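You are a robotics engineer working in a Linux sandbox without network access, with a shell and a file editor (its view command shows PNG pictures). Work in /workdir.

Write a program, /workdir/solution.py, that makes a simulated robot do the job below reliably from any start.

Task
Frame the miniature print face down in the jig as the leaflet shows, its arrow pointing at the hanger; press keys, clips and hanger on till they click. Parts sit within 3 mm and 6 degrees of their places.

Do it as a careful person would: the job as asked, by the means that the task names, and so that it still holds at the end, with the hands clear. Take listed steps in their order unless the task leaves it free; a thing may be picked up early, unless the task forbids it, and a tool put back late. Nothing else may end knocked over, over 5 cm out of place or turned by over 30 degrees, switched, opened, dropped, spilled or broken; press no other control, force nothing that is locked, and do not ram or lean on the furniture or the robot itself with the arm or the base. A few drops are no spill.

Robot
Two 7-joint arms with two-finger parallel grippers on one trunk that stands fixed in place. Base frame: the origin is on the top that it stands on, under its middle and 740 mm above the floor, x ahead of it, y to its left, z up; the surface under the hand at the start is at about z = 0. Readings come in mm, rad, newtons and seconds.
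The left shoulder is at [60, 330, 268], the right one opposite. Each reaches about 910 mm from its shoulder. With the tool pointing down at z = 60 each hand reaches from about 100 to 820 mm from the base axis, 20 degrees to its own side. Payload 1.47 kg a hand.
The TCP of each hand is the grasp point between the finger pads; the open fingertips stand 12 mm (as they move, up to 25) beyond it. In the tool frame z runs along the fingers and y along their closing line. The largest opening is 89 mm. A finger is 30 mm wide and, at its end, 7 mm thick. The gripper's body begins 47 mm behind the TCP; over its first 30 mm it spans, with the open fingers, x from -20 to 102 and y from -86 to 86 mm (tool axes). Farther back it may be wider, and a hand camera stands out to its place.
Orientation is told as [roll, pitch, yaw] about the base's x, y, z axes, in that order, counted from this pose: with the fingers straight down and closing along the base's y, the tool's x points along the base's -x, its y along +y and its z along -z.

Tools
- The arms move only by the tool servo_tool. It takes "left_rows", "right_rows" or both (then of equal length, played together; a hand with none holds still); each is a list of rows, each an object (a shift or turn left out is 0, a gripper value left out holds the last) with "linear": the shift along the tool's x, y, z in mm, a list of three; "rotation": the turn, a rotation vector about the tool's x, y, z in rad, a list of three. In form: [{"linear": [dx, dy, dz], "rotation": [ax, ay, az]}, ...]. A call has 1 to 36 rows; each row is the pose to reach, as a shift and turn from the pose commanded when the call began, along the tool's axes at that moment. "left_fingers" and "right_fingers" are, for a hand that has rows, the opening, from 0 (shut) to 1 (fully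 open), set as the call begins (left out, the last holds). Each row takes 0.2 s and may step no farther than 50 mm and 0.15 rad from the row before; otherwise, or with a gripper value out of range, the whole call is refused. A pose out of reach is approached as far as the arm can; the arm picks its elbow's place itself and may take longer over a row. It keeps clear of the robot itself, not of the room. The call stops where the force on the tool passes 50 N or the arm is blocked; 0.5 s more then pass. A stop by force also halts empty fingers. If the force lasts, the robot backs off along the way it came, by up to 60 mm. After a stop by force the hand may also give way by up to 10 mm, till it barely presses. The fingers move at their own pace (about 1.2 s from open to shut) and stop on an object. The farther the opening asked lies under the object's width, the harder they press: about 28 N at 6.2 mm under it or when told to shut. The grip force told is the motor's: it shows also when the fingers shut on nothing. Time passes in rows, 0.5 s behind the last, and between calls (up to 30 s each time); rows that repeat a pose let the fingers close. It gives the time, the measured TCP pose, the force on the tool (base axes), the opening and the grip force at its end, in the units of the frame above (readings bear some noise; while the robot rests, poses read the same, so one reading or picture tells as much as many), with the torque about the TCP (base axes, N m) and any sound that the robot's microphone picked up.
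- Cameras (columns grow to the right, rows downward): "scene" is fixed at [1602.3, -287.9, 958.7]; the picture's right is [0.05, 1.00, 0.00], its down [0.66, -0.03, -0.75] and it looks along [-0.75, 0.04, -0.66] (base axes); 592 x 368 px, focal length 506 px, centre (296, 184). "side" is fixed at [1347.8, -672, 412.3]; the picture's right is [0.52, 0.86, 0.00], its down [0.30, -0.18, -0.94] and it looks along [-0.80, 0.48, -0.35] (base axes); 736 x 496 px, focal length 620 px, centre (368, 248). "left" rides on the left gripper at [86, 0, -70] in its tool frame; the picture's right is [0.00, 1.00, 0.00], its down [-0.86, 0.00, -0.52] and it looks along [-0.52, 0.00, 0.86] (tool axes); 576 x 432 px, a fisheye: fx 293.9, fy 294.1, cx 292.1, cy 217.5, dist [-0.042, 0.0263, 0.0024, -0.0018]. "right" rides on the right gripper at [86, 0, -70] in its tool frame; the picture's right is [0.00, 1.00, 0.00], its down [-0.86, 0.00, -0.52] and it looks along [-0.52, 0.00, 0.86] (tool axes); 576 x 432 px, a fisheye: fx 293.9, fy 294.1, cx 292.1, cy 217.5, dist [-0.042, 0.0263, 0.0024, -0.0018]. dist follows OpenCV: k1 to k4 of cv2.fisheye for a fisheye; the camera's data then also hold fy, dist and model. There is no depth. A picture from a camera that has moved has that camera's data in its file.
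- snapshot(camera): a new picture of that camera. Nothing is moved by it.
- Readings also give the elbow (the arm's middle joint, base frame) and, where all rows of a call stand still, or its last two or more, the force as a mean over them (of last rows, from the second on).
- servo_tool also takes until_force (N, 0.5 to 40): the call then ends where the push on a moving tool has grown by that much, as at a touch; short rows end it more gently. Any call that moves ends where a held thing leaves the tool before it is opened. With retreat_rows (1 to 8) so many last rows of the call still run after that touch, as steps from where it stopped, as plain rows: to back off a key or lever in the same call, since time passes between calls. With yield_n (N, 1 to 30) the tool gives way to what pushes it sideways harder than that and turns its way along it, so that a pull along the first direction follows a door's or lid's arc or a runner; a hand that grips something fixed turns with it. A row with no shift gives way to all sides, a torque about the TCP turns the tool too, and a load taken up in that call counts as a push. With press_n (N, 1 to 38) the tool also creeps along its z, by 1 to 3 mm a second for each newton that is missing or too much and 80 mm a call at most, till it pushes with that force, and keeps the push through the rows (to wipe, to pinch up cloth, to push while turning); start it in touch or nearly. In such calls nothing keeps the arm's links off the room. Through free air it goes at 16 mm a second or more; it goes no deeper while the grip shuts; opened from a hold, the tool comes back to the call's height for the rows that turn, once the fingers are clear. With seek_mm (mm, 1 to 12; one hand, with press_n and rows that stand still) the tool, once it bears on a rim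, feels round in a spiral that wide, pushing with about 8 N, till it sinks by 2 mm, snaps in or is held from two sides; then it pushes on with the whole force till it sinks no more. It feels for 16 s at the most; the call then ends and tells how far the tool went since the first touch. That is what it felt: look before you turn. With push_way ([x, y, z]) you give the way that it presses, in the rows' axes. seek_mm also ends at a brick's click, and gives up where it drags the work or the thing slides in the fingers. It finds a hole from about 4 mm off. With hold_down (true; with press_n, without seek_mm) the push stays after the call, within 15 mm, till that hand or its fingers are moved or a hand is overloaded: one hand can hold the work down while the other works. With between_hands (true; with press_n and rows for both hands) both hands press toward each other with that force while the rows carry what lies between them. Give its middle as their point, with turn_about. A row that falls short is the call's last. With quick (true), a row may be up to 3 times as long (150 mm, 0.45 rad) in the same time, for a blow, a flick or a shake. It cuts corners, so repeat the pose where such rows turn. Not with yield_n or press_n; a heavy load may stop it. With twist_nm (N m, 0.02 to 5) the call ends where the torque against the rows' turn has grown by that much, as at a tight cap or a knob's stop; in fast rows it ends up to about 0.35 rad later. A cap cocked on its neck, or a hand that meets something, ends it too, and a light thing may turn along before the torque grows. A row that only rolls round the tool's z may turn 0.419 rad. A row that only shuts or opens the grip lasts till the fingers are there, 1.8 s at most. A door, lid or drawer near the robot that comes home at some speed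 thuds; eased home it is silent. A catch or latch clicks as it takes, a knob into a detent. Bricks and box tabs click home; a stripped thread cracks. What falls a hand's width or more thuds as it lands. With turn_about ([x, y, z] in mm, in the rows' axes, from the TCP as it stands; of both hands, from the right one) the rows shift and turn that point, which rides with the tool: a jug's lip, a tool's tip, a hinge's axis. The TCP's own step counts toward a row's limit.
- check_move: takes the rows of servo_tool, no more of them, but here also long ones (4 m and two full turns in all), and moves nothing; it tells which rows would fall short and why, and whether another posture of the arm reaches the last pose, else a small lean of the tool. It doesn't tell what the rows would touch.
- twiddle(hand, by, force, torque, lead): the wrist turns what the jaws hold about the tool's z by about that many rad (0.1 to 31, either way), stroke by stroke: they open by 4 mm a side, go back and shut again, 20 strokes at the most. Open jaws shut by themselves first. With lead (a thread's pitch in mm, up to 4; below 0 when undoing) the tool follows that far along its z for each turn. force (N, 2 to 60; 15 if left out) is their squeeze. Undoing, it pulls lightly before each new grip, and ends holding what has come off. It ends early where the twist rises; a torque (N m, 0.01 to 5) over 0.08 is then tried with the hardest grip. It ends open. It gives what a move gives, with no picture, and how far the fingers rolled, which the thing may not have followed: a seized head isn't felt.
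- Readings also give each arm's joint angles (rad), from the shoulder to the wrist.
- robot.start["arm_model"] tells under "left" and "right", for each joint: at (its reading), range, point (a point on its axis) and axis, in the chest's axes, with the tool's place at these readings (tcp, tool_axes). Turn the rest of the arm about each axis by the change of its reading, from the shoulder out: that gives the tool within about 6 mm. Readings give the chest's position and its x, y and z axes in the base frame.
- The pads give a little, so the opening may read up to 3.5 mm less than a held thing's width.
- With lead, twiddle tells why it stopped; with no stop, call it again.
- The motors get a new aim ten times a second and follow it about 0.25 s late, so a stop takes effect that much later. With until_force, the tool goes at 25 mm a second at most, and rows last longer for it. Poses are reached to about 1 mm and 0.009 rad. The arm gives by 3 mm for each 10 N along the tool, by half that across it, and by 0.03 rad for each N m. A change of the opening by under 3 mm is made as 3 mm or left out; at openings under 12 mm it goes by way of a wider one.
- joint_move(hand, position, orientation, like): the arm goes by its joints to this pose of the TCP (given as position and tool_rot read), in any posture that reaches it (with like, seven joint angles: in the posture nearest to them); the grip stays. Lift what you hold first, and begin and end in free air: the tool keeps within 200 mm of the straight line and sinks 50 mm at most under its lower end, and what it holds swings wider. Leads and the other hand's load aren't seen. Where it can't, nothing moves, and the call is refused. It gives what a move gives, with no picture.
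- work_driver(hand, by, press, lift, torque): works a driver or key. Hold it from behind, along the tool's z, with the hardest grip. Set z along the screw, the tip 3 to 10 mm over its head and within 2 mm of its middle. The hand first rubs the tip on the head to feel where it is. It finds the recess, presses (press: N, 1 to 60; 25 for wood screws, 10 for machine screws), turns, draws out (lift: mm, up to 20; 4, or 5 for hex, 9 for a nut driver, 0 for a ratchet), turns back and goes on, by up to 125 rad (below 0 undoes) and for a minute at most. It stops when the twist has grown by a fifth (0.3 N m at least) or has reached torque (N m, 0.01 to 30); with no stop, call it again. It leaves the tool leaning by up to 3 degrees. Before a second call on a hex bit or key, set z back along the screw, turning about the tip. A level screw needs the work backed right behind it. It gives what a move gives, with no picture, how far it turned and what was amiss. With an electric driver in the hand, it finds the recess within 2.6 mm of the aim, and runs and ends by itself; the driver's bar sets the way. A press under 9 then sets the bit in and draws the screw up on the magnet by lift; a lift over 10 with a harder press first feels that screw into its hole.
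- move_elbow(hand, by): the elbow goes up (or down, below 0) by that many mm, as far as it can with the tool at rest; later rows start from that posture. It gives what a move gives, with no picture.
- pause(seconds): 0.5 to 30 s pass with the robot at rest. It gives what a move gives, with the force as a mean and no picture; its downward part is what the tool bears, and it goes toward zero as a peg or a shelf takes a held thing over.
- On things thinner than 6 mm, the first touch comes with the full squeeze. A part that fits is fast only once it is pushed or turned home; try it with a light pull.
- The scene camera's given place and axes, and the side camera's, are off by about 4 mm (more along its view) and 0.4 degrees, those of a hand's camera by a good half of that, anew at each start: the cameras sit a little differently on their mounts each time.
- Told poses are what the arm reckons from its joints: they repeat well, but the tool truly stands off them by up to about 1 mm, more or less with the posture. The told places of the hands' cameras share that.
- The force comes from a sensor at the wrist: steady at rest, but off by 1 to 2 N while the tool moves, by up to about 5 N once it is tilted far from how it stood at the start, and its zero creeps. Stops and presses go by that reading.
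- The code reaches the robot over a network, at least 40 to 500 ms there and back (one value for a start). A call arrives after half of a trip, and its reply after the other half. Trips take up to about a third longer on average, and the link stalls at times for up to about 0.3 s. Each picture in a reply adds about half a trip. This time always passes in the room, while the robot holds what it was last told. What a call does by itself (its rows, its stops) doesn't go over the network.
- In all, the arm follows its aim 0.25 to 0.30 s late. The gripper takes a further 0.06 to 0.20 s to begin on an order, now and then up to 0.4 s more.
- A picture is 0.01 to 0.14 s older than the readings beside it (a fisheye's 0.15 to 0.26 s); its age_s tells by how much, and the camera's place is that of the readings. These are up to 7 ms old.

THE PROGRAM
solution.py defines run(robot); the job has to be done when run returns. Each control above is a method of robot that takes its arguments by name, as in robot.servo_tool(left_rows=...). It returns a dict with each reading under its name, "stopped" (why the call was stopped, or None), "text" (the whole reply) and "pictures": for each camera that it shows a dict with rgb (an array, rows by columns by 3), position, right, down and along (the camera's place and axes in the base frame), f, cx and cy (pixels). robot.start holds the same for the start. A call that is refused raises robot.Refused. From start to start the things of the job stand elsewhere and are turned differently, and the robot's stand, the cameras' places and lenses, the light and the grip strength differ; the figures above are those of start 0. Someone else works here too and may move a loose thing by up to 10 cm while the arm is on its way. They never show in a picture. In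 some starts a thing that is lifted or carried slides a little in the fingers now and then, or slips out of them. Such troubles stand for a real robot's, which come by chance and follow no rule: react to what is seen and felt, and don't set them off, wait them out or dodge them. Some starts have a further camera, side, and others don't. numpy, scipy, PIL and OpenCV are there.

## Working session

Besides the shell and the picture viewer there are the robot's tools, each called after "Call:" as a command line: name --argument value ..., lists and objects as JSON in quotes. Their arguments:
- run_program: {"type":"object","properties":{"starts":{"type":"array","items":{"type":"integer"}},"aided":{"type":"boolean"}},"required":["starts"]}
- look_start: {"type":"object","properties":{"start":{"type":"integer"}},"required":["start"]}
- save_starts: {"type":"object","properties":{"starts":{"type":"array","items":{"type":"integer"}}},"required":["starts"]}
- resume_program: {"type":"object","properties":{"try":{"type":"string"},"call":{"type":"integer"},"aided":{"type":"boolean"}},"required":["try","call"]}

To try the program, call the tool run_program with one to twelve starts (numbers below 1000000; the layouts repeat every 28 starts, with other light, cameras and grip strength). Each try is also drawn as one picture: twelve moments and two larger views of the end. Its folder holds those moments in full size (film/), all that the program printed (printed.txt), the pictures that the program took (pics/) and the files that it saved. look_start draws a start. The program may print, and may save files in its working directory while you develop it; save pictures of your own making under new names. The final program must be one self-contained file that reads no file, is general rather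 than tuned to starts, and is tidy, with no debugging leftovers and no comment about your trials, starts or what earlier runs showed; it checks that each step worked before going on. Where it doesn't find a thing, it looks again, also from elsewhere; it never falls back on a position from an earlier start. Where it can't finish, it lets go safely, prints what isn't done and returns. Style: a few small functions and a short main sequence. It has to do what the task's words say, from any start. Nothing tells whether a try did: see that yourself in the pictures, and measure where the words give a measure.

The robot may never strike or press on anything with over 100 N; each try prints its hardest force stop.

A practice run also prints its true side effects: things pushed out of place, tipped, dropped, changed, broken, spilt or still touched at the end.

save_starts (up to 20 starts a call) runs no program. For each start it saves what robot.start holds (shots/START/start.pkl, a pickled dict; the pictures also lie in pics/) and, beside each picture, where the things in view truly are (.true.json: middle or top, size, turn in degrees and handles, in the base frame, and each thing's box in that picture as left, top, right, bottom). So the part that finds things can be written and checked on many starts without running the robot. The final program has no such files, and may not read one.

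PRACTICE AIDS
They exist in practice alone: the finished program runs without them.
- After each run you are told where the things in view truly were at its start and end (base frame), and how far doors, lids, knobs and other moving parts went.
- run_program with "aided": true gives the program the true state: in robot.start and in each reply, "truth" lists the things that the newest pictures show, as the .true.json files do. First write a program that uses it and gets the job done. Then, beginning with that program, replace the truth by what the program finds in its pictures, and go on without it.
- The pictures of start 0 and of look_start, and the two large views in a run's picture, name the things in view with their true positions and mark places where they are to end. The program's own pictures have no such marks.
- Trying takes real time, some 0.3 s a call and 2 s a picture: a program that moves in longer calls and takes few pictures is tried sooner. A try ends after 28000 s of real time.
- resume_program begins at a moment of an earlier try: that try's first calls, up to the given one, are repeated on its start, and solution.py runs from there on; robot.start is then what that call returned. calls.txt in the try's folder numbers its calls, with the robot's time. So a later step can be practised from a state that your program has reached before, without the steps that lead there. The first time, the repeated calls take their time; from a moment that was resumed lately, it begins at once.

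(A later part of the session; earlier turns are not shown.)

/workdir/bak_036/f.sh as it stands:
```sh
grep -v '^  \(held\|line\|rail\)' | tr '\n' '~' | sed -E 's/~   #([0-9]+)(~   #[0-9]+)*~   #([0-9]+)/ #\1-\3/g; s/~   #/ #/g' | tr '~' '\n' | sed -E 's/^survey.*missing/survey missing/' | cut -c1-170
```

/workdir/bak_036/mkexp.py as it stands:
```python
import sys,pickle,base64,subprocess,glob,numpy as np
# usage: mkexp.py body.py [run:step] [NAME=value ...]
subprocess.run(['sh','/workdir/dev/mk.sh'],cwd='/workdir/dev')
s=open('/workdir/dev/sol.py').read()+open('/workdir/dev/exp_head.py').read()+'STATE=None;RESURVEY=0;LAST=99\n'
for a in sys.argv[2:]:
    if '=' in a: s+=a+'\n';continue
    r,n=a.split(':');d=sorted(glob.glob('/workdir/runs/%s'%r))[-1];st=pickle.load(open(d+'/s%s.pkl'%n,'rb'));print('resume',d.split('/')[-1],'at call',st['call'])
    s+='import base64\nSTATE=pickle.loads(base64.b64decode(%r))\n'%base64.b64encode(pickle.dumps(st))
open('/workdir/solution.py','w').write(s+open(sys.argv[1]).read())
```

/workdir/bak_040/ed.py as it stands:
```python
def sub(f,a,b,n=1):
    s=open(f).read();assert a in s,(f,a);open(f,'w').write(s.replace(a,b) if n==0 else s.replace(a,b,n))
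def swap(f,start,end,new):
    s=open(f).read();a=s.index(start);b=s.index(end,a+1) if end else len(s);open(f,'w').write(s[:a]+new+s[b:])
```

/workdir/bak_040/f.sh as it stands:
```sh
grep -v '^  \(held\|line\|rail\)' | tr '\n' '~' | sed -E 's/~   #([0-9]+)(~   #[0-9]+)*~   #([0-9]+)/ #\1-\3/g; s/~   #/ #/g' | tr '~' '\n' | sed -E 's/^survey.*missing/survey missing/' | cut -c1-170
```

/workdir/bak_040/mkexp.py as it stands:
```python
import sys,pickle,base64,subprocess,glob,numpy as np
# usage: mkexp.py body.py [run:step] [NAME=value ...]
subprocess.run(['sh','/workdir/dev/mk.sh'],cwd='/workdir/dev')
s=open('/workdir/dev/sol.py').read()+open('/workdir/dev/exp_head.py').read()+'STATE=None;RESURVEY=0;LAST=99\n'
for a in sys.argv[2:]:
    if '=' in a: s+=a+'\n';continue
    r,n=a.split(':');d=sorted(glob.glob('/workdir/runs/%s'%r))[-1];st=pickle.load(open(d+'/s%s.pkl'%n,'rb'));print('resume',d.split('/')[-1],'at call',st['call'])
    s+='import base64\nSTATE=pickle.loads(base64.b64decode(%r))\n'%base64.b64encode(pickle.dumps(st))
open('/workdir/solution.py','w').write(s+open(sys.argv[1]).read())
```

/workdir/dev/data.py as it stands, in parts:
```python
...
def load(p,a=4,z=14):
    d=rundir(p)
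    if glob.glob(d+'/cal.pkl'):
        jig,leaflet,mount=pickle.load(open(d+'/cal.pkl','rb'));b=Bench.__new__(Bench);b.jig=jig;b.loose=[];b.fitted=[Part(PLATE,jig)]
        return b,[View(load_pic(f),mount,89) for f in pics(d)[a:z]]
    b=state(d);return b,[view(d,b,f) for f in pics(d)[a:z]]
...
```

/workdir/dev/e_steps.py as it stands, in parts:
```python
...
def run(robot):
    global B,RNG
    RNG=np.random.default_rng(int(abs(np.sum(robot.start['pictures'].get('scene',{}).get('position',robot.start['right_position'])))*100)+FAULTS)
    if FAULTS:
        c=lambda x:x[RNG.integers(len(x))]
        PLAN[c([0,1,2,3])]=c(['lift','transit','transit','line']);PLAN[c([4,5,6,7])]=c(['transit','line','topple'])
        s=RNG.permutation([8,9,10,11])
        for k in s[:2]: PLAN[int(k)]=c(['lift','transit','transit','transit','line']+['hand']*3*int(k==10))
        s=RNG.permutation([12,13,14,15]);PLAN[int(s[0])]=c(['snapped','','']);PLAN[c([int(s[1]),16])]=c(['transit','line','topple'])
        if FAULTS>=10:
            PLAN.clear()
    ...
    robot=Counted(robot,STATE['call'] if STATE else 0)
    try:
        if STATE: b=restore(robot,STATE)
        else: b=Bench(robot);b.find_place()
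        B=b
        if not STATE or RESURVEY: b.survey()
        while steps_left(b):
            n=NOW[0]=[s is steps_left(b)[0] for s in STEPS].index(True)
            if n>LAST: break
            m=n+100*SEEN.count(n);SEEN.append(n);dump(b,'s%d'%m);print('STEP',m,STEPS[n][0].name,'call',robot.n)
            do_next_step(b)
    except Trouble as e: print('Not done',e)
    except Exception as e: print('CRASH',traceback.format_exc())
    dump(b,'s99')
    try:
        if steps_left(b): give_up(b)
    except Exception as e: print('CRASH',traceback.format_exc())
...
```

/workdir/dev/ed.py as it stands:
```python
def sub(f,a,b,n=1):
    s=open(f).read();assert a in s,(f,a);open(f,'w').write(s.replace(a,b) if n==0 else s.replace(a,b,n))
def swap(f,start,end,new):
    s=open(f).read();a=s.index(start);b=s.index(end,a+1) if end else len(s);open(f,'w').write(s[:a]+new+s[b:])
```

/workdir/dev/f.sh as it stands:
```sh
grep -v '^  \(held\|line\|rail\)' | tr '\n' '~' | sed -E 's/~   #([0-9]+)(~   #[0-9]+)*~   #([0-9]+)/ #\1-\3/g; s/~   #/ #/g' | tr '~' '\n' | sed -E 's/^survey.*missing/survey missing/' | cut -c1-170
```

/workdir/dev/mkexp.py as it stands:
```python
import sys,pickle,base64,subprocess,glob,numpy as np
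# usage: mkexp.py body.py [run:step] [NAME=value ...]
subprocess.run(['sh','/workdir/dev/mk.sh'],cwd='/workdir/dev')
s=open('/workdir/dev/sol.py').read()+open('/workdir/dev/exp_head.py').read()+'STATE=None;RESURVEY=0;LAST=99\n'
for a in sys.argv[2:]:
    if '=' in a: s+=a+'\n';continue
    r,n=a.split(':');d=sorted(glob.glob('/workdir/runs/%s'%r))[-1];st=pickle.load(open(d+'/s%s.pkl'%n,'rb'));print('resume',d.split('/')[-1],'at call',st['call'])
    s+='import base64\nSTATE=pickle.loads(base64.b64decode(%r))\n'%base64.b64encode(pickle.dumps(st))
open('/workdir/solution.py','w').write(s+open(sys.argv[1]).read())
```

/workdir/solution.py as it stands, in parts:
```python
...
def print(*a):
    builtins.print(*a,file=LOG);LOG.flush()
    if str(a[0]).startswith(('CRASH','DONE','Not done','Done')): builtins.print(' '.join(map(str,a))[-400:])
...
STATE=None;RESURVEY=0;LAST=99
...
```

Call:
run_program --starts '[2,7,16,24]'

```text
start 2: the program ran to its end; ended at 225 s after 122 calls; force stops 0; side effects: none; picture: runs/041_start2/film.png
truly, at the start (base frame, mm): short frame rail middle [738.0, -546.0, 21.0], turned 37.0 degrees; long frame rail middle [786.0, -417.0, 21.0], turned -34.0 degrees; short frame rail middle [259.0, -9.0, 21.0], turned 48.0 degrees; long frame rail middle [405.0, -55.0, 21.0], turned 135.0 degrees; clear pane middle [580.0, -424.0, 18.0], turned 135.0 degrees; window mat middle [647.0, -491.0, 18.0], turned 135.0 degrees; miniature print middle [368.0, -212.0, 18.0], turned 135.0 degrees; backing board middle [301.0, -145.0, 23.0], turned 135.0 degrees; butterfly key middle [763.0, -283.0, 16.0], turned 120.0 degrees; butterfly key middle [893.0, -413.0, 16.0], turned 57.0 degrees; butterfly key middle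 [477.0, -63.0, 16.0], turned -63.0 degrees; butterfly key middle [369.0, -92.0, 16.0], turned -38.0 degrees; brass clip middle [667.0, -316.0, 15.0], turned 62.0 degrees; brass clip middle [660.0, -391.0, 15.0], turned -134.0 degrees; brass clip middle [602.0, -96.0, 15.0], turned -136.0 degrees; brass clip middle [522.0, -127.0, 15.0], turned -45.0 degrees
truly, at the end (base frame, mm): short frame rail middle [738.0, -546.0, 21.0], turned 37.0 degrees; long frame rail middle [786.0, -417.0, 21.0], turned -34.0 degrees; short frame rail middle [259.0, -9.0, 21.0], turned 48.0 degrees; long frame rail middle [405.0, -55.0, 21.0], turned 135.0 degrees; clear pane middle [580.0, -424.0, 18.0], turned 135.0 degrees; window mat middle [647.0, -491.0, 18.0], turned 135.0 degrees; miniature print middle [368.0, -212.0, 18.0], turned 135.0 degrees; backing board middle [449.0, 30.0, 15.0], turned 45.0 degrees; butterfly key middle [763.0, -283.0, 16.0], turned 120.0 degrees; butterfly key middle [893.0, -413.0, 16.0], turned 57.0 degrees; butterfly key middle [477.0, -63.0, 16.0], turned -63.0 degrees; butterfly key middle [369.0, -92.0, 16.0], turned -38.0 degrees; brass clip middle [667.0, -316.0, 15.0], turned 62.0 degrees; brass clip middle [660.0, -391.0, 15.0], turned -134.0 degrees; brass clip middle [602.0, -96.0, 15.0], turned -136.0 degrees; brass clip middle [522.0, -127.0, 15.0], turned -45.0 degrees
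DONE 122

start 7: the program ran to its end; ended at 227 s after 122 calls; force stops 0; side effects: none; picture: runs/041_start7/film.png
truly, at the start (base frame, mm): short frame rail middle [663.0, -592.0, 21.0], turned -135.0 degrees; long frame rail middle [702.0, -422.0, 21.0], turned 135.0 degrees; short frame rail middle [153.0, -115.0, 21.0], turned 107.0 degrees; long frame rail middle [369.0, -90.0, 21.0], turned 135.0 degrees; clear pane middle [545.0, -459.0, 18.0], turned 135.0 degrees; window mat middle [612.0, -527.0, 18.0], turned 135.0 degrees; miniature print middle [334.0, -248.0, 18.0], turned 137.0 degrees; backing board middle [292.0, -195.0, 21.0], turned 146.0 degrees; butterfly key middle [639.0, -430.0, 16.0], turned -5.0 degrees; butterfly key middle [606.0, -338.0, 16.0], turned -101.0 degrees; butterfly key middle [528.0, -87.0, 16.0], turned 150.0 degrees; butterfly key middle [561.0, -120.0, 16.0], turned -101.0 degrees; brass clip middle [807.0, -441.0, 15.0], turned 39.0 degrees; brass clip middle [874.0, -421.0, 15.0], turned -110.0 degrees; brass clip middle [485.0, -70.0, 15.0], turned 165.0 degrees; brass clip middle [294.0, 10.0, 15.0], turned 71.0 degrees
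truly, at the end (base frame, mm): short frame rail middle [663.0, -592.0, 21.0], turned -135.0 degrees; long frame rail middle [702.0, -422.0, 21.0], turned 135.0 degrees; short frame rail middle [153.0, -115.0, 21.0], turned 107.0 degrees; long frame rail middle [370.0, -90.0, 21.0], turned 135.0 degrees; clear pane middle [545.0, -459.0, 18.0], turned 135.0 degrees; window mat middle [612.0, -527.0, 18.0], turned 135.0 degrees; miniature print middle [334.0, -249.0, 18.0], turned 136.0 degrees; backing board middle [401.0, -22.0, 15.0], turned -136.0 degrees; butterfly key middle [639.0, -430.0, 16.0], turned -5.0 degrees; butterfly key middle [606.0, -338.0, 16.0], turned -101.0 degrees; butterfly key middle [528.0, -87.0, 16.0], turned 150.0 degrees; butterfly key middle [561.0, -120.0, 16.0], turned -101.0 degrees; brass clip middle [807.0, -441.0, 15.0], turned 39.0 degrees; brass clip middle [874.0, -421.0, 15.0], turned -110.0 degrees; brass clip middle [485.0, -70.0, 15.0], turned 165.0 degrees; brass clip middle [294.0, 10.0, 15.0], turned 71.0 degrees
DONE 122

start 16: the program ran to its end; ended at 255 s after 122 calls; force stops 0; side effects: none; picture: runs/041_start16/film.png
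truly, at the start (base frame, mm): short frame rail middle [707.0, -585.0, 21.0], turned -2.0 degrees; long frame rail middle [797.0, -462.0, 21.0], turned -44.0 degrees; short frame rail middle [247.0, -62.0, 21.0], turned -133.0 degrees; long frame rail middle [377.0, -32.0, 21.0], turned -31.0 degrees; clear pane middle [580.0, -424.0, 18.0], turned 135.0 degrees; window mat middle [647.0, -491.0, 18.0], turned 135.0 degrees; miniature print middle [368.0, -212.0, 20.0], turned 135.0 degrees; backing board middle [369.0, -178.0, 24.0], turned 73.0 degrees; butterfly key middle [687.0, -215.0, 16.0], turned 165.0 degrees; butterfly key middle [631.0, -167.0, 16.0], turned 151.0 degrees; butterfly key middle [779.0, -256.0, 16.0], turned -122.0 degrees; butterfly key middle [582.0, -104.0, 16.0], turned 44.0 degrees; brass clip middle [673.0, -286.0, 15.0], turned -41.0 degrees; brass clip middle [878.0, -441.0, 15.0], turned 171.0 degrees; brass clip middle [489.0, -134.0, 15.0], turned 157.0 degrees; brass clip middle [437.0, 67.0, 15.0], turned 178.0 degrees
truly, at the end (base frame, mm): short frame rail middle [707.0, -585.0, 21.0], turned -2.0 degrees; long frame rail middle [797.0, -462.0, 21.0], turned -44.0 degrees; short frame rail middle [247.0, -62.0, 21.0], turned -133.0 degrees; long frame rail middle [377.0, -32.0, 21.0], turned -31.0 degrees; clear pane middle [580.0, -424.0, 18.0], turned 135.0 degrees; window mat middle [647.0, -491.0, 18.0], turned 135.0 degrees; miniature print middle [368.0, -212.0, 18.0], turned 135.0 degrees; backing board middle [501.0, -23.0, 15.0], turned 46.0 degrees; butterfly key middle [687.0, -215.0, 16.0], turned 165.0 degrees; butterfly key middle [631.0, -167.0, 16.0], turned 151.0 degrees; butterfly key middle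 [779.0, -256.0, 16.0], turned -122.0 degrees; butterfly key middle [582.0, -104.0, 16.0], turned 44.0 degrees; brass clip middle [673.0, -286.0, 15.0], turned -41.0 degrees; brass clip middle [878.0, -441.0, 15.0], turned 171.0 degrees; brass clip middle [489.0, -134.0, 15.0], turned 157.0 degrees; brass clip middle [437.0, 67.0, 15.0], turned 178.0 degrees
DONE 122

start 24: the program ran to its end; ended at 236 s after 122 calls; force stops 0; side effects: none; picture: runs/041_start24/film.png
truly, at the start (base frame, mm): short frame rail middle [698.0, -557.0, 21.0], turned -135.0 degrees; long frame rail middle [737.0, -387.0, 21.0], turned 135.0 degrees; short frame rail middle [208.0, -70.0, 21.0], turned -124.0 degrees; long frame rail middle [405.0, -55.0, 21.0], turned 135.0 degrees; clear pane middle [580.0, -424.0, 18.0], turned 135.0 degrees; window mat middle [647.0, -491.0, 18.0], turned 135.0 degrees; miniature print middle [368.0, -212.0, 18.0], turned 135.0 degrees; backing board middle [301.0, -145.0, 23.0], turned 135.0 degrees; butterfly key middle [836.0, -383.0, 16.0], turned -41.0 degrees; butterfly key middle [844.0, -325.0, 16.0], turned -21.0 degrees; butterfly key middle [690.0, -201.0, 16.0], turned 58.0 degrees; butterfly key middle [629.0, -150.0, 16.0], turned 121.0 degrees; brass clip middle [535.0, -101.0, 15.0], turned 70.0 degrees; brass clip middle [878.0, -396.0, 15.0], turned -88.0 degrees; brass clip middle [583.0, -116.0, 15.0], turned -94.0 degrees; brass clip middle [304.0, -32.0, 15.0], turned 12.0 degrees
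truly, at the end (base frame, mm): short frame rail middle [698.0, -557.0, 21.0], turned -135.0 degrees; long frame rail middle [737.0, -387.0, 21.0], turned 135.0 degrees; short frame rail middle [208.0, -70.0, 21.0], turned -124.0 degrees; long frame rail middle [405.0, -55.0, 21.0], turned 135.0 degrees; clear pane middle [580.0, -424.0, 18.0], turned 135.0 degrees; window mat middle [647.0, -491.0, 18.0], turned 135.0 degrees; miniature print middle [368.0, -212.0, 18.0], turned 135.0 degrees; backing board middle [472.0, -10.0, 15.0], turned 45.0 degrees; butterfly key middle [836.0, -383.0, 16.0], turned -41.0 degrees; butterfly key middle [844.0, -325.0, 16.0], turned -21.0 degrees; butterfly key middle [690.0, -201.0, 16.0], turned 58.0 degrees; butterfly key middle [629.0, -150.0, 16.0], turned 121.0 degrees; brass clip middle [535.0, -101.0, 15.0], turned 70.0 degrees; brass clip middle [878.0, -396.0, 15.0], turned -88.0 degrees; brass clip middle [583.0, -116.0, 15.0], turned -94.0 degrees; brass clip middle [304.0, -32.0, 15.0], turned 12.0 degrees
DONE 122
```

```bash
cd /workdir; for s in 2 7 16 24; do grep "pick\|offered\|top end\|grip\|put down" runs/041_start$s/log.txt | cut -c1-120; echo; done; cd dev; python3 mkexp.py e_steps.py 040_start62:99 RESURVEY=1 LAST=9
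```

```text
  pick upside-down backing support 0.91 [ 1.24 -2.19  3.48  0.  ] cost 4.8 tilt 0.0 width 55 twist 0.03
  grip 54.8 27.2 [ 0.08 -0.06  0.1 ] twist 0.035
  offered 0.99 [-1.11 -1.88 -0.57  0.02  0.34 -0.22]
  offered 0.98 [ 0.3  -0.25  0.26  0.18 -0.15  0.05]
  top end backing 0.13921489 0.14606045
  put down [148. 264.] 4.05547812995286
  pick upside-down backing support 0.61 [-0.14  1.47  0.86  0.01] cost 4.8 tilt 0.0 width 55 twist -0.461
  grip 54.8 27.2 [-0.27  0.23  0.3 ] twist -0.408
  offered 0.95 [ 0.43 -1.97 -3.95 -0.05  2.99  0.39]
  offered 0.94 [ 0.2  -0.55  0.57  0.01  0.46  0.09]
  top end backing 0.089413375 0.7910843
  put down [148. 264.] -0.7344649342287717

  pick upside-down backing support 0.88 [-1.27 -0.82 -2.18 -0.  ] cost 10.8 tilt 0.0 width 55 twist -0.003
  grip 54.7 27.0 [-0.13 -0.25  0.12] twist -0.002
  offered 0.98 [-0.76  0.56 -0.94 -0.49 -0.17 -0.03]
  offered 0.87 [-0.04 -0.22  0.52 -0.04 -0.03  0.07]
  top end backing 0.10978657 0.1109515
  put down [127. 261.] 4.109068129200699
  pick upside-down backing support 0.67 [ 0.56 -0.97  0.27 -0.01] cost 4.8 tilt 0.0 width 55 twist -1.888
  grip 54.7 27.3 [-0.53 -0.34 -0.  ] twist -2.03
  offered 0.92 [ 0.68  0.61 -5.31  0.11 -1.84 -0.37]
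  offered 0.94 [ 0.21 -0.25  0.59 -0.66 -0.25  0.1 ]
  top end backing 0.14351726 0.841375
  put down [127. 261.] -0.9370819969803303

  pick upside-down backing support 0.96 [-2.03  0.3  -5.89 -0.  ] cost 4.8 tilt 0.0 width 55 twist 0.047
  grip 54.9 21.1 [ 0.2  -0.07  0.09] twist 0.049
  offered 0.99 [-0.75  0.13  0.26 -0.15  0.3  -0.3 ]
  offered 0.94 [-0.    0.03  0.29 -0.09 -0.04 -0.  ]
  top end backing 0.15528041 0.16945913
  put down [148. 192.] 4.3427220878798884
  pick upside-down backing support 0.67 [ 0.87  0.2  -2.13 -0.01] cost 4.8 tilt 0.0 width 55 twist -0.464
  grip 54.9 21.8 [0.18 0.01 0.2 ] twist -0.421
  offered 0.95 [-1.14  0.39 -4.34  0.24  2.76 -0.25]
  offered 0.98 [-0.02 -0.09  0.21  0.36  0.41  0.  ]
  top end backing 0.07321015 0.6880391
  put down [148. 189.] -0.7195950808166316

  pick upside-down backing support 0.91 [-0.69 -0.47 -1.57  0.  ] cost 4.8 tilt 0.0 width 55 twist 0.03
  grip 54.9 16.7 [ 0.23 -0.22  0.1 ] twist 0.037
  offered 0.97 [ 0.48  0.44 -1.08  0.03 -0.17 -0.54]
  offered 0.98 [ 0.   -0.38  0.52 -0.04  0.07  0.02]
  top end backing 0.15037248 0.15215725
  put down [145. 216.] 3.9078126616066715
  pick upside-down backing support 0.64 [-4.44  0.88 -3.79  0.01] cost 4.8 tilt 0.0 width 55 twist -0.475
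  grip 54.9 16.3 [-0.22  0.12  0.  ] twist -0.424
  offered 0.97 [-0.39 -0.28 -3.83  0.17  2.93 -0.07]
  offered 0.98 [-0.   -0.28  0.23 -0.04  0.68  0.05]
  top end backing 0.076170385 0.72224116
  put down [136. 219.] -0.4931319231382041

resume 040_start62 at call 1496
```

```bash
cd /workdir/dev; cat > /tmp/e2.py <<'EOF'
from ed import *
swap('mkexp.py',"    r,n=a.split(':')","open('/workdir/solution.py'","""    r,n=a.split(':');n,_,c=n.partition('@');d=sorted(glob.glob('/workdir/runs/%s'%r))[-1];st=pickle.load(open(d+'/s%s.pkl'%n,'rb'))
    if c: st['call']=int(c)
    t=[float(l.split()[1]) for l in open(d+'/calls.txt') if l.split()[0]==str(st['call'])][0];print('resume',d.split('/')[-1],'at call',st['call'],t)
    s+='import base64\\nSTATES[%f]=pickle.loads(base64.b64decode(%r))\\n'%(t,base64.b64encode(pickle.dumps(st)))
""")
sub('mkexp.py','STATE=None;','STATE=None;STATES={};')
sub('e_steps.py',"    global B,RNG\n","    global B,RNG,STATE\n    if STATES: STATE=STATES[min(STATES,key=lambda t:abs(t-robot.start['time_s']))]\n")
sub('e_steps.py',"            if n>LAST: break","            if n>LAST or len(SEEN)>=globals().get('COUNT',999): break")
EOF
PYTHONPATH=. python3 /tmp/e2.py; python3 mkexp.py e_steps.py 040_start62:99@1279 040_start60:99@499 040_start61:99@914 RESURVEY=1 COUNT=1
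```

```text
resume 040_start62 at call 1279 2463.6
resume 040_start60 at call 499 813.4
resume 040_start61 at call 914 1581.0
```

Call:
resume_program --try "040_start60" --call 499

```text
start 60: the program ran to its end; ended at 1515 s after 320 calls; force stops 0; side effects: none; picture: runs/042_start60/film.png
truly, at the start (base frame, mm): short frame rail middle [719.0, -572.0, 21.0], turned -14.0 degrees; long frame rail middle [737.0, -387.0, 21.0], turned 135.0 degrees; short frame rail middle [239.0, -97.0, 21.0], turned -135.0 degrees; long frame rail middle [320.0, 13.0, 21.0], turned -43.0 degrees; clear pane middle [580.0, -424.0, 18.0], turned 135.0 degrees; window mat middle [647.0, -491.0, 18.0], turned 135.0 degrees; miniature print middle [368.0, -212.0, 18.0], turned 135.0 degrees; backing board middle [341.0, -149.0, 23.0], turned 69.0 degrees; butterfly key middle [815.0, -309.0, 16.0], turned -124.0 degrees; butterfly key middle [803.0, -503.0, 16.0], turned 111.0 degrees; butterfly key middle [582.0, -73.0, 16.0], turned 175.0 degrees; butterfly key middle [602.0, -139.0, 16.0], turned -9.0 degrees; brass clip middle [851.0, -344.0, 15.0], turned -1.0 degrees; brass clip middle [635.0, -310.0, 15.0], turned 137.0 degrees; brass clip middle [491.0, -147.0, 15.0], turned 160.0 degrees; brass clip middle [465.0, -34.0, 15.0], turned 110.0 degrees
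truly, at the end (base frame, mm): short frame rail middle [478.0, -313.0, 35.0], turned -45.0 degrees; long frame rail middle [501.0, -233.0, 35.0], turned -135.0 degrees; short frame rail middle [582.0, -210.0, 35.0], turned 135.0 degrees; long frame rail middle [559.0, -290.0, 35.0], turned 45.0 degrees; clear pane middle [530.0, -262.0, 28.0], turned -45.0 degrees; window mat middle [647.0, -491.0, 18.0], turned 135.0 degrees; miniature print middle [368.0, -212.0, 18.0], turned 135.0 degrees; backing board middle [341.0, -148.0, 23.0], turned 69.0 degrees; butterfly key middle [614.0, -238.0, 34.0], turned -135.0 degrees; butterfly key middle [446.0, -285.0, 34.0], turned 45.0 degrees; butterfly key middle [553.0, -178.0, 34.0], turned 135.0 degrees; butterfly key middle [507.0, -346.0, 34.0], turned 136.0 degrees; brass clip middle [851.0, -344.0, 15.0], turned -1.0 degrees; brass clip middle [715.0, -230.0, 15.0], turned 139.0 degrees; brass clip middle [491.0, -147.0, 15.0], turned 160.0 degrees; brass clip middle [465.0, -34.0, 15.0], turned 110.0 degrees
DONE 9 []
```

Call:
resume_program --try "040_start61" --call 914

```text
start 61: the program ran to its end; ended at 1835 s after 185 calls; force stops 0; side effects: none; picture: runs/043_start61/film.png
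truly, at the start (base frame, mm): short frame rail middle [745.0, -571.0, 21.0], turned 161.0 degrees; long frame rail middle [737.0, -387.0, 21.0], turned 135.0 degrees; short frame rail middle [243.0, -104.0, 21.0], turned 32.0 degrees; long frame rail middle [405.0, -55.0, 21.0], turned 135.0 degrees; clear pane middle [580.0, -424.0, 18.0], turned 135.0 degrees; window mat middle [647.0, -491.0, 18.0], turned 135.0 degrees; miniature print middle [368.0, -212.0, 18.0], turned 135.0 degrees; backing board middle [318.0, -166.0, 23.0], turned -11.0 degrees; butterfly key middle [530.0, -106.0, 16.0], turned 143.0 degrees; butterfly key middle [743.0, -331.0, 16.0], turned 53.0 degrees; butterfly key middle [646.0, -122.0, 16.0], turned 162.0 degrees; butterfly key middle [664.0, -203.0, 16.0], turned -159.0 degrees; brass clip middle [679.0, -156.0, 15.0], turned 20.0 degrees; brass clip middle [796.0, -316.0, 15.0], turned 112.0 degrees; brass clip middle [471.0, -30.0, 15.0], turned 12.0 degrees; brass clip middle [437.0, 8.0, 15.0], turned -127.0 degrees
truly, at the end (base frame, mm): short frame rail middle [479.0, -313.0, 35.0], turned -45.0 degrees; long frame rail middle [502.0, -233.0, 35.0], turned -135.0 degrees; short frame rail middle [582.0, -209.0, 35.0], turned 135.0 degrees; long frame rail middle [560.0, -290.0, 35.0], turned 45.0 degrees; clear pane middle [531.0, -262.0, 28.0], turned 135.0 degrees; window mat middle [531.0, -262.0, 30.0], turned -45.0 degrees; miniature print middle [531.0, -261.0, 32.0], turned -45.0 degrees; backing board middle [696.0, -290.0, 15.0], turned -34.0 degrees; butterfly key middle [508.0, -345.0, 34.0], turned -46.0 degrees; butterfly key middle [447.0, -284.0, 34.0], turned 45.0 degrees; butterfly key middle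 [615.0, -238.0, 34.0], turned 45.0 degrees; butterfly key middle [554.0, -177.0, 34.0], turned 136.0 degrees; brass clip middle [679.0, -156.0, 15.0], turned 20.0 degrees; brass clip middle [796.0, -316.0, 15.0], turned 112.0 degrees; brass clip middle [471.0, -30.0, 15.0], turned 12.0 degrees; brass clip middle [437.0, 8.0, 15.0], turned -127.0 degrees
DONE 11 []
```

Call:
resume_program --try "040_start62" --call 1279

```text
start 62: the program ran to its end; ended at 2579 s after 68 calls; force stops 0; side effects: none; picture: runs/044_start62/film.png
truly, at the start (base frame, mm): short frame rail middle [689.0, -537.0, 21.0], turned -132.0 degrees; long frame rail middle [715.0, -397.0, 21.0], turned 119.0 degrees; short frame rail middle [255.0, -21.0, 21.0], turned 125.0 degrees; long frame rail middle [405.0, -55.0, 21.0], turned 135.0 degrees; clear pane middle [580.0, -424.0, 18.0], turned 135.0 degrees; window mat middle [647.0, -491.0, 18.0], turned 135.0 degrees; miniature print middle [368.0, -212.0, 18.0], turned 135.0 degrees; backing board middle [381.0, -187.0, 25.0], turned 132.0 degrees; butterfly key middle [694.0, -281.0, 16.0], turned -62.0 degrees; butterfly key middle [595.0, -109.0, 16.0], turned 151.0 degrees; butterfly key middle [499.0, -20.0, 16.0], turned -47.0 degrees; butterfly key middle [217.0, -81.0, 16.0], turned 117.0 degrees; brass clip middle [749.0, -568.0, 15.0], turned -108.0 degrees; brass clip middle [879.0, -382.0, 15.0], turned 48.0 degrees; brass clip middle [464.0, 4.0, 15.0], turned 135.0 degrees; brass clip middle [332.0, 47.0, 15.0], turned 129.0 degrees
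truly, at the end (base frame, mm): short frame rail middle [479.0, -314.0, 35.0], turned -45.0 degrees; long frame rail middle [502.0, -234.0, 35.0], turned -135.0 degrees; short frame rail middle [583.0, -210.0, 35.0], turned 135.0 degrees; long frame rail middle [559.0, -290.0, 35.0], turned 45.0 degrees; clear pane middle [531.0, -261.0, 28.0], turned -45.0 degrees; window mat middle [531.0, -261.0, 30.0], turned -45.0 degrees; miniature print middle [367.0, -209.0, 18.0], turned 138.0 degrees; backing board middle [380.0, -185.0, 25.0], turned 134.0 degrees; butterfly key middle [508.0, -346.0, 34.0], turned 135.0 degrees; butterfly key middle [614.0, -239.0, 34.0], turned 45.0 degrees; butterfly key middle [554.0, -178.0, 34.0], turned 135.0 degrees; butterfly key middle [447.0, -285.0, 34.0], turned 45.0 degrees; brass clip middle [749.0, -568.0, 15.0], turned -108.0 degrees; brass clip middle [879.0, -382.0, 15.0], turned 48.0 degrees; brass clip middle [464.0, 4.0, 15.0], turned 135.0 degrees; brass clip middle [332.0, 47.0, 15.0], turned 129.0 degrees
DONE 10 []
```

```bash
cd /workdir; for r in 042_start60 043_start61 044_start62; do echo == $r; cat runs/$r/log.txt | sh dev/f.sh | grep "nudge\|wipe \[\|TROUB\|pluck\|put down\|pick\|probe" | cut -c1-130; done; mkdir -p bak_044; cp dev/*.py bak_044/
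```

```text
== 042_start60
  pick pane support 0.90 [ 0.69 -0.57 -0.03  0.  ] cost 14.7 tilt 0.3 width 55 twist -0.935
TROUBLE the pane is not in the fingers 537 #11
  nudge pane -0.6368248609534639 [ 587.64 -341.44   20.12] [18.03 18.1   0.  ]
  wipe [18.51 18.56  0.39] [18.03 18.1   0.  ] False [-1.6  0.2 -0.9] #22-31
  nudge pane 21.587043148178225 [ 607.85 -327.42    9.77] [63.95 64.07  0.  ]
  wipe [64.63 63.97  0.26] [63.95 64.07  0.  ] False [-1.7 -0.2 -0.6] #53-62
  pick pane support 0.80 [-0.12  0.06 -0.16 -0.  ] cost 22.1 tilt 0.3 width 55 twist 0.024
  probe 0.6999999996314727 0.0
== 043_start61
  nudge face-up print 16.66743582462114 [ 482.32 -187.62   22.43] [59.77 68.1   0.  ]
  wipe [59.69 68.07 -0.53] [59.77 68.1   0.  ] False [0.2 0.3 0.3] #10-19
  pick backing support 0.90 [-0.75  0.12 -0.41 -0.  ] cost 0.0 tilt 0.0 width 55 twist 0.192
  put down [  97. -138.] -0.7029033309317878 #22-31
TROUBLE no face-up print is in sight and free 1033 #32-42
  pick print support 1.00 [-0.18  0.32  0.07 -0.  ] cost 10.2 tilt 0.3 width 55 twist -0.007
  probe 0.10000000000000142 0.900000000961029
== 044_start62
  pick mat support 0.94 [-0.02  0.67 -0.42 -0.  ] cost 0.0 tilt 0.0 width 55 twist 0.005
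  probe -0.09999999999999432 0.7999999983213044
```

```bash
cd /workdir; cat dev/mkfinal.py; cat dev/p1_geom.py dev/p2_view.py
```

```text
import subprocess,re,ast
subprocess.run(['sh','/workdir/dev/mk.sh'],cwd='/workdir/dev')
out=[l for l in open('/workdir/dev/sol.py') if not l.strip().startswith("print('") and not l.rstrip().endswith('# DEBUG')]
s=''.join(out);t=ast.parse(s)
names=[n.name for n in ast.walk(t) if isinstance(n,(ast.FunctionDef,ast.ClassDef))]+[x.id for n in t.body if isinstance(n,ast.Assign) for tg in n.targets for x in ast.walk(tg) if isinstance(x,ast.Name)]
for n in set(names):
    if len(re.findall(r'\b%s\b'%n,s))<2 and not n.startswith('__') and n!='run': print('unused',n)
open('/workdir/solution.py','w').write(s);print(len(out),'lines; longest',max(map(len,out)))
"""Frames a miniature print face down in the jig, step by step as the leaflet shows.

Lengths are mm. A pose is a 4 x 4 matrix in the base frame. A part's frame lies in the middle of
its underside with x along it. A hand's frame lies at the TCP, x toward its camera, z toward the wrist.
"""
from contextlib import suppress
from dataclasses import dataclass, replace
from itertools import product

import cv2
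import numpy as np
from scipy.ndimage import gaussian_filter1d
from scipy.optimize import linprog
from scipy.spatial import cKDTree
from scipy.spatial.transform import Rotation
from scipy.stats import qmc

BOARD_Z = 9.0
BOARD_HALF, JIG_ON_BOARD = (172.0, 378.0), -16.0
PLATE_H, RAIL_H, LIP_H = 14.0, 18.0, 4.0
LEAFLET_SIZE, LEAFLET_LEAN = (420.0, 310.0), np.radians(30)
FULL_OPEN = 89.0


class Trouble(Exception):
    """A step didn't work out."""


# ---------------------------------------------------------------- poses

def pose(x=0.0, y=0.0, z=0.0, yaw=0.0, pitch=0.0, roll=0.0):
    return frame((x, y, z), Rotation.from_euler("xyz", [roll, pitch, yaw]).as_matrix())


def frame(position, axes):
    result = np.eye(4)
    result[:3, :3], result[:3, 3] = axes, position
    return result


def step(six):
    """Pose from a shift and a rotation vector."""
    return frame(six[:3], cv2.Rodrigues(np.array(six[3:], float))[0])


def six_of(place):
    return np.r_[place[:3, 3], Rotation.from_matrix(place[:3, :3]).as_rotvec()]


def apply(place, points):
    return np.asarray(points, float) @ place[:3, :3].T + place[:3, 3]


def between(first, second, share):
    return first @ step(share * six_of(inv(first) @ second))


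def raised(place, by):
    return pose(z=by) @ place


def either_way(place):
    return [place, place @ pose(yaw=np.pi)]


def yaw_of(place):
    return np.arctan2(place[1, 0], place[0, 0])


def tilt_of(place):
    return np.arccos(np.clip(place[2, 2], -1, 1))


def apart(first, second):
    return np.hypot(*(first[:2, 3] - second[:2, 3]))


def wrap(angle, period=2 * np.pi):
    return (angle + period / 2) % period - period / 2


inv = np.linalg.inv


# ---------------------------------------------------------------- shapes

def box(half_x, half_y, x=0.0, y=0.0):
    return np.array([(1, 1), (-1, 1), (-1, -1), (1, -1)]) * (half_x, half_y) + (x, y)


def disc(radius, x=0.0, y=0.0):
    angles = np.arange(20) * np.pi / 10
    return radius * np.c_[np.cos(angles), np.sin(angles)] + (x, y)


class Shape:
    """A solid made of upright prisms (outline, bottom, top), less any holes right through it."""
    CELL = 0.2

    def __init__(self, prisms, holes=(), period=2 * np.pi, spacing=2.0, skip=lambda points: np.zeros(len(points), bool)):
        self.period = period
        self.prisms = [(self._anticlockwise(outline), low, high) for outline, low, high in prisms]
        self.holes = [(self._anticlockwise(outline)[::-1], low, high) for outline, low, high in holes]
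        corners = np.vstack([outline for outline, _, _ in self.prisms])
        self.low, self.high = corners.min(0) - 1, corners.max(0) + 1
        self.height = max(high for _, _, high in self.prisms)
        self.radius = np.hypot(*corners.T).max()
        self._rasterise()
        edges = np.vstack([self._edges(*prism, spacing) for prism in self.prisms + self.holes])
        buried = self.contains(edges[:, :3] + 0.6 * (edges[:, 6:9] + edges[:, 9:]))
        self.edges = edges[~buried & ~skip(edges[:, :3])]

    @staticmethod
    def _anticlockwise(outline):
        outline = np.array(outline, float)
        return outline if cv2.contourArea(outline.astype(np.float32), True) > 0 else outline[::-1]

    def _rasterise(self):
        size = tuple(((self.high - self.low) / self.CELL).astype(int)[::-1])
        self.under, self.top = np.full(size, np.inf, np.float32), np.full(size, -np.inf, np.float32)
        for outline, low, high in self.prisms:
            mask = np.zeros(size, np.uint8)
            for polygon, value in [(outline, 1)] + [(hole[0], 0) for hole in self.holes]:
                cv2.fillPoly(mask, [np.round((polygon - self.low) / self.CELL).astype(np.int32)], value)
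            inside = cv2.erode(mask, np.ones((3, 3), np.uint8)) > 0
            self.under[inside] = np.minimum(self.under[inside], low)
            self.top[inside] = np.maximum(self.top[inside], high)

    @staticmethod
    def _edges(outline, low, high, spacing):
        """Rows of point, direction and the normals of the two faces that meet there."""
        sides = np.roll(outline, -1, 0) - outline
        lengths = np.hypot(*sides.T)
        along = np.c_[sides / lengths[:, None], np.zeros(len(sides))]
        out = np.cross(along, (0, 0, 1))
        shares = lambda length: (np.arange(max(1, int(length / spacing))) + 1) / (max(1, int(length / spacing)) + 1)
        rows = []
        for k, corner in enumerate(outline):
            for share, (z, up) in product(shares(lengths[k]), ((low, -1), (high, 1))):
                rows.append(np.r_[corner + share * sides[k], z, along[k], out[k], 0, 0, up])
            for share in shares(high - low) if high - low > 3 else ():
                rows.append(np.r_[corner, low + share * (high - low), 0, 0, 1, out[k - 1], out[k]])
        return np.array(rows)

    def span(self, points):
        """Underside and top of the solid over each point."""
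        cells = np.round((points[..., :2] - self.low) / self.CELL).astype(int)
        col, row = (np.clip(cells[..., k], 0, self.top.shape[1 - k] - 1) for k in (0, 1))
        return self.under[row, col], self.top[row, col]

    def contains(self, points):
        under, top = self.span(points)
        return (points[..., 2] > under - 0.01) & (points[..., 2] < top - 0.1)

    def hides(self, points, eye):
        """Which points (own frame) the solid hides from an eye above it."""
        rays = (eye - points) / np.maximum(eye[2] - points[:, 2:], 1)
        start = np.maximum(points[:, 2:] + 0.4, min(low for _, low, _ in self.prisms))
        heights = start + np.linspace(0, 1, 40) ** 1.5 * np.maximum(self.height - start, 0)
        return self.contains(points[:, None] + (heights - points[:, 2:])[..., None] * rays[:, None]).any(1)

    def seen_edges(self, eye):
        points, _, first, second = np.split(self.edges, 4, axis=1)
        facing = [((eye - points) * normal).sum(1) > 0 for normal in (first, second)]
        faint = (self.edges[:, 5] == 1) | ((first * second).sum(1) > 0.9)
        edges = self.edges[np.where(faint, facing[0] ^ facing[1], facing[0] | facing[1])]
        return edges[~self.hides(edges[:, :3], eye)]

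    def moved_edges(self, link):
        return np.c_[apply(link, self.edges[:, :3]), (self.edges[:, 3:].reshape(-1, 3) @ link[:3, :3].T).reshape(-1, 9)]

    def toppled(self, turn):
        """The same solid as it lies after such a turn."""
        points = apply(turn, self.edges[:, :3])
        size = np.ptp(points, axis=0)
        link = pose(*(-points.min(0) - size * (0.5, 0.5, 0))) @ turn
        shape = Shape([(box(*size[:2] / 2), 0, size[2])], spacing=100)
        rows, cols, levels = np.meshgrid(*map(np.arange, shape.top.shape), np.arange(0, size[2], 0.3), indexing="ij")
        grid = np.stack([cols * self.CELL + shape.low[0], rows * self.CELL + shape.low[1], levels], -1)
        inside = self.contains(apply(inv(link), grid))
        shape.under, shape.top = np.where(inside, levels, np.inf).min(2), np.where(inside, levels, -np.inf).max(2)
        shape.edges = self.moved_edges(link)
        return shape


def rail_shape(half):
    """A mitred rail: pin in the middle, half a key pocket in each end, the lip on the +y side."""
    pocket = apply(pose(half - 14.9, -0.1, yaw=-3 * np.pi / 4),
                   [(0, 3.5, 0), (9.6, 6.25, 0), (9.6, -6.25, 0), (0, -3.5, 0)])[:, :2]
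    end = np.vstack([(half, -15), pocket, (half - 30, 15)])
    lip = [(half - 30, 15), (half - 35, 20), (35 - half, 20), (30 - half, 15)]
    return Shape([(np.vstack([end, end[::-1] * (-1, 1)]), 0, RAIL_H), (lip, 0, LIP_H), (disc(2.2), RAIL_H, RAIL_H + 6)],
                 skip=lambda points: np.hypot(*points[:, :2].T) < 3)


def tip_depth(opening):
    """How far the fingertips stand beyond the TCP."""
    return np.interp(opening, [0, 12, 20, 30, 45, 55, 70, 89], [25.0, 25.3, 25.4, 25.2, 23.9, 22.2, 18.9, 12.4])


CORNERS = [(np.array([(91.4, 24.4), (91.4, 58.8), (50.5, 58.8), (50.5, 74.1), (106.7, 74.1), (106.7, 24.4)]) * signs,
            PLATE_H, PLATE_H + 8) for signs in product((1, -1), repeat=2)]
JIG_CORNERS = Shape(CORNERS, period=np.pi)
JIG = Shape([(box(106.7, 74.1), 0, PLATE_H)] + CORNERS, spacing=3, skip=lambda points: points[:, 2] < PLATE_H)


# ---------------------------------------------------------------- pictures

CAMERA_IN_HAND = frame((85.7, 0, 70.4), np.c_[(0, -1, 0), (-0.8559, 0, 0.5171), (-0.5171, 0, -0.8559)])


def camera_place(picture):
    axes = np.c_[picture["right"], picture["down"], picture["along"]]
    return frame(picture["position"], Rotation.from_matrix(axes).as_matrix())


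class View:
    """A picture and where it was taken from. A hand's picture also tells where the hand stood."""

    def __init__(self, picture, mount=CAMERA_IN_HAND, opening=None, offset=(0, 0, 0)):
        self.rgb = np.asarray(picture["rgb"], np.float32)
        self.lens = picture
        self.place = camera_place(picture)
        self.hand = inv(pose(*offset)) @ self.place @ inv(CAMERA_IN_HAND)
        self.free = np.zeros(self.rgb.shape[:2], np.uint8)
        self.free[4:-4, 4:-4] = 1
        if opening is not None:
            self.place = self.hand @ mount
            self._mask_hand(opening)

    def _mask_hand(self, opening):
        rows, cols = np.indices(self.free.shape)
        self.free[(np.hypot(cols - self.lens["cx"], rows - self.lens["cy"]) > 1.06 * self.lens["f"])] = 0
        tip, gap = -tip_depth(opening), opening / 2
        blocks = [((-15, 15), (gap - 0.7, gap + 7.7), (tip - 0.7, tip + 38)),
                  ((-9, 9), (gap, gap + 14), (tip + 12, tip + 45)),
                  ((-18, 18), (gap, gap + 21), (tip + 32, 60)),
                  ((-15, 18), (gap + 15, 90), (tip + 40, 70)),
                  ((-20, 21), (-1, 50), (46, 70))]
        for (xs, ys, zs), side in product(blocks, (1, -1)):
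            corners = np.array(list(product(xs, np.linspace(*ys, 4) * side, zs)))
            outline = cv2.convexHull(np.round(self.project(apply(self.hand, corners))).astype(np.int32))
            cv2.fillConvexPoly(self.free, outline, 0)

    def project(self, points):
        x, y, z = np.moveaxis(apply(inv(self.place), points), -1, 0)
        lens = self.lens
        if lens.get("model") == "fisheye":
            radius = np.hypot(x, y) + 1e-9
            angle = np.minimum(np.arctan2(radius, z), 1.5)
            scale = angle * np.polyval(np.r_[np.asarray(lens["dist"])[::-1], 1], angle ** 2) / radius
        else:
            scale = 1 / np.maximum(z, 1e-3)
        return np.stack([lens["cx"] + lens["f"] * x * scale, lens["cy"] + lens.get("fy", lens["f"]) * y * scale], -1)

    def sees(self, points):
        return read(self.free, self.project(points), cv2.INTER_NEAREST) > 0


def read(image, pixels, method=cv2.INTER_LINEAR):
    flat = np.clip(pixels, -99, 9999).astype(np.float32)
    flat = flat if flat.ndim == 3 else flat.reshape(-1, 1, 2)
    if not flat.size:
        return np.zeros(pixels.shape[:-1] + image.shape[2:])
    return cv2.remap(image, flat, None, method).reshape(pixels.shape[:-1] + image.shape[2:])


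# ---------------------------------------------------------------- fitting shapes to edges

SUBSTEP = 0.5
CLEAR_EDGE = 6.0
TRIALS = 2 * qmc.Halton(6, scramble=False).random(3000) - 1


def edge_profiles(view, shape, place, others, reach):
    """Edge strength across each visible model edge, and how a small move of the shape shifts that edge."""
    edges = shape.seen_edges(apply(inv(place), view.place[:3, 3]))
    points = apply(place, edges[:, :3])
    shown = view.sees(points)
    for other, where in others:
        shown &= ~other.hides(apply(inv(where), points), apply(inv(where), view.place[:3, 3]))
    edges, pixels = edges[shown], view.project(points[shown])
    along = view.project(apply(place, edges[:, :3] + 0.1 * edges[:, 3:6])) - pixels
    along /= np.linalg.norm(along, axis=1, keepdims=True) + 1e-9
    across = along[:, ::-1] * (1, -1)
    moves = np.diag([0.1] * 3 + [0.001] * 3)
    slopes = np.stack([((view.project(apply(place @ step(move), edges[:, :3])) - pixels) * across).sum(1) / move.sum()
                       for move in moves], 1)
    count = int(reach / SUBSTEP) + 4
    lines = pixels[:, None] + (np.arange(-count, count + 1) * SUBSTEP)[:, None] * across[:, None]
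    colours = sum(read(view.rgb, lines + k * along[:, None], cv2.INTER_CUBIC) for k in (-1, 0, 1)) / 3
    strength = np.linalg.norm(gaussian_filter1d(colours, 0.6 / SUBSTEP, axis=1, order=1), axis=2) / SUBSTEP
    return strength * read(view.free, lines, cv2.INTER_NEAREST), slopes


def nearest_edges(strength, reach):
    """Offset in pixels of the likeliest edge in each profile, and its weight."""
    offsets = (np.arange(strength.shape[1]) - strength.shape[1] // 2) * SUBSTEP
    left, middle, right = strength[:, :-2], strength[:, 1:-1], strength[:, 2:]
    peaks = (middle > left) & (middle >= right) & (np.minimum(left, right) > 0) & (abs(offsets[1:-1]) <= reach)
    merit = peaks * np.minimum(middle, 4 * CLEAR_EDGE) * np.exp(-(offsets[1:-1] / reach) ** 2)
    best = (np.arange(len(strength)), merit.argmax(1))
    bend = np.minimum(left[best] - 2 * middle[best] + right[best], -1e-6)
    found = offsets[best[1] + 1] + SUBSTEP * (left[best] - right[best]) / (2 * bend)
    return found * peaks[best], peaks[best] * np.clip(middle[best] / CLEAR_EDGE - 0.7, 0, 1)


def robust_solve(slopes, offsets, weights, reach, sigma, so_far=0.0):
    """The change that best explains the edge offsets, stray edges counting little, within a prior of sigma."""
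    change = np.zeros(slopes.shape[1])
    for _ in range(4):
        trust = weights / (1 + ((offsets - slopes @ change) / (reach / 3)) ** 2)
        weighted = slopes.T * trust * min(1.0, 60 / max(weights.sum(), 1)) / 0.5 ** 2
        change = np.linalg.solve(weighted @ slopes + np.diag(sigma ** -2.0), weighted @ offsets - so_far / sigma ** 2)
    return change


@dataclass
class Fit:
    place: np.ndarray
    support: float = 0.0
    count: int = 0


def fit(views, shape, guess, spread, others=()):
    """Moves the shape onto the edges in the views. spread: how far off the guess may be, per axis and turn."""
    spread = np.maximum(spread, 1e-5)

    def profiles(place, reach):
        found = [edge_profiles(view, shape, place, others, reach) for view in views]
        return np.vstack([strength for strength, _ in found]), np.vstack([slopes for _, slopes in found])

    strength, slopes = profiles(guess, 16) if views else ((), ())
    if len(strength) < 8:
        return Fit(guess)
    trials = np.vstack([np.zeros(6), TRIALS]) * spread
    columns = np.clip(np.round(trials @ slopes.T / SUBSTEP) + strength.shape[1] // 2, 0, strength.shape[1] - 1)
    softened = gaussian_filter1d(np.sqrt(np.minimum(strength, 5 * CLEAR_EDGE)), 1.0, axis=1)
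    scores = softened[np.arange(len(strength)), columns.astype(int)].mean(1) - 0.02 * ((trials / spread) ** 2).sum(1)
    move = trials[scores.argmax()]
    for reach in (3.0, 2.0, 1.5, 1.5):
        strength, slopes = profiles(guess @ step(move), reach)
        offsets, weights = nearest_edges(strength, reach)
        change = robust_solve(slopes, offsets, weights, reach, spread / 2, move)
        move = move + change
    agree = weights * (abs(offsets - slopes @ change) < 0.9)
    return Fit(guess @ step(move), agree.sum() / max(len(agree), 1), len(agree))


def narrowed(views, shape, seeds, spread, allowed=lambda place: True):
    """The best fits from many rough guesses, each tried again from where it ended."""
    fits = [fit(views, shape, seed, spread) for seed in seeds]
    for share in (0.8, 0.4):
        fits = sorted((found for found in fits if allowed(found.place)), key=lambda found: -found.support)[:10]
        fits = [max(found, fit(views, shape, found.place, np.multiply(share, spread)), key=lambda found: found.support) for found in fits]
    return fits
```

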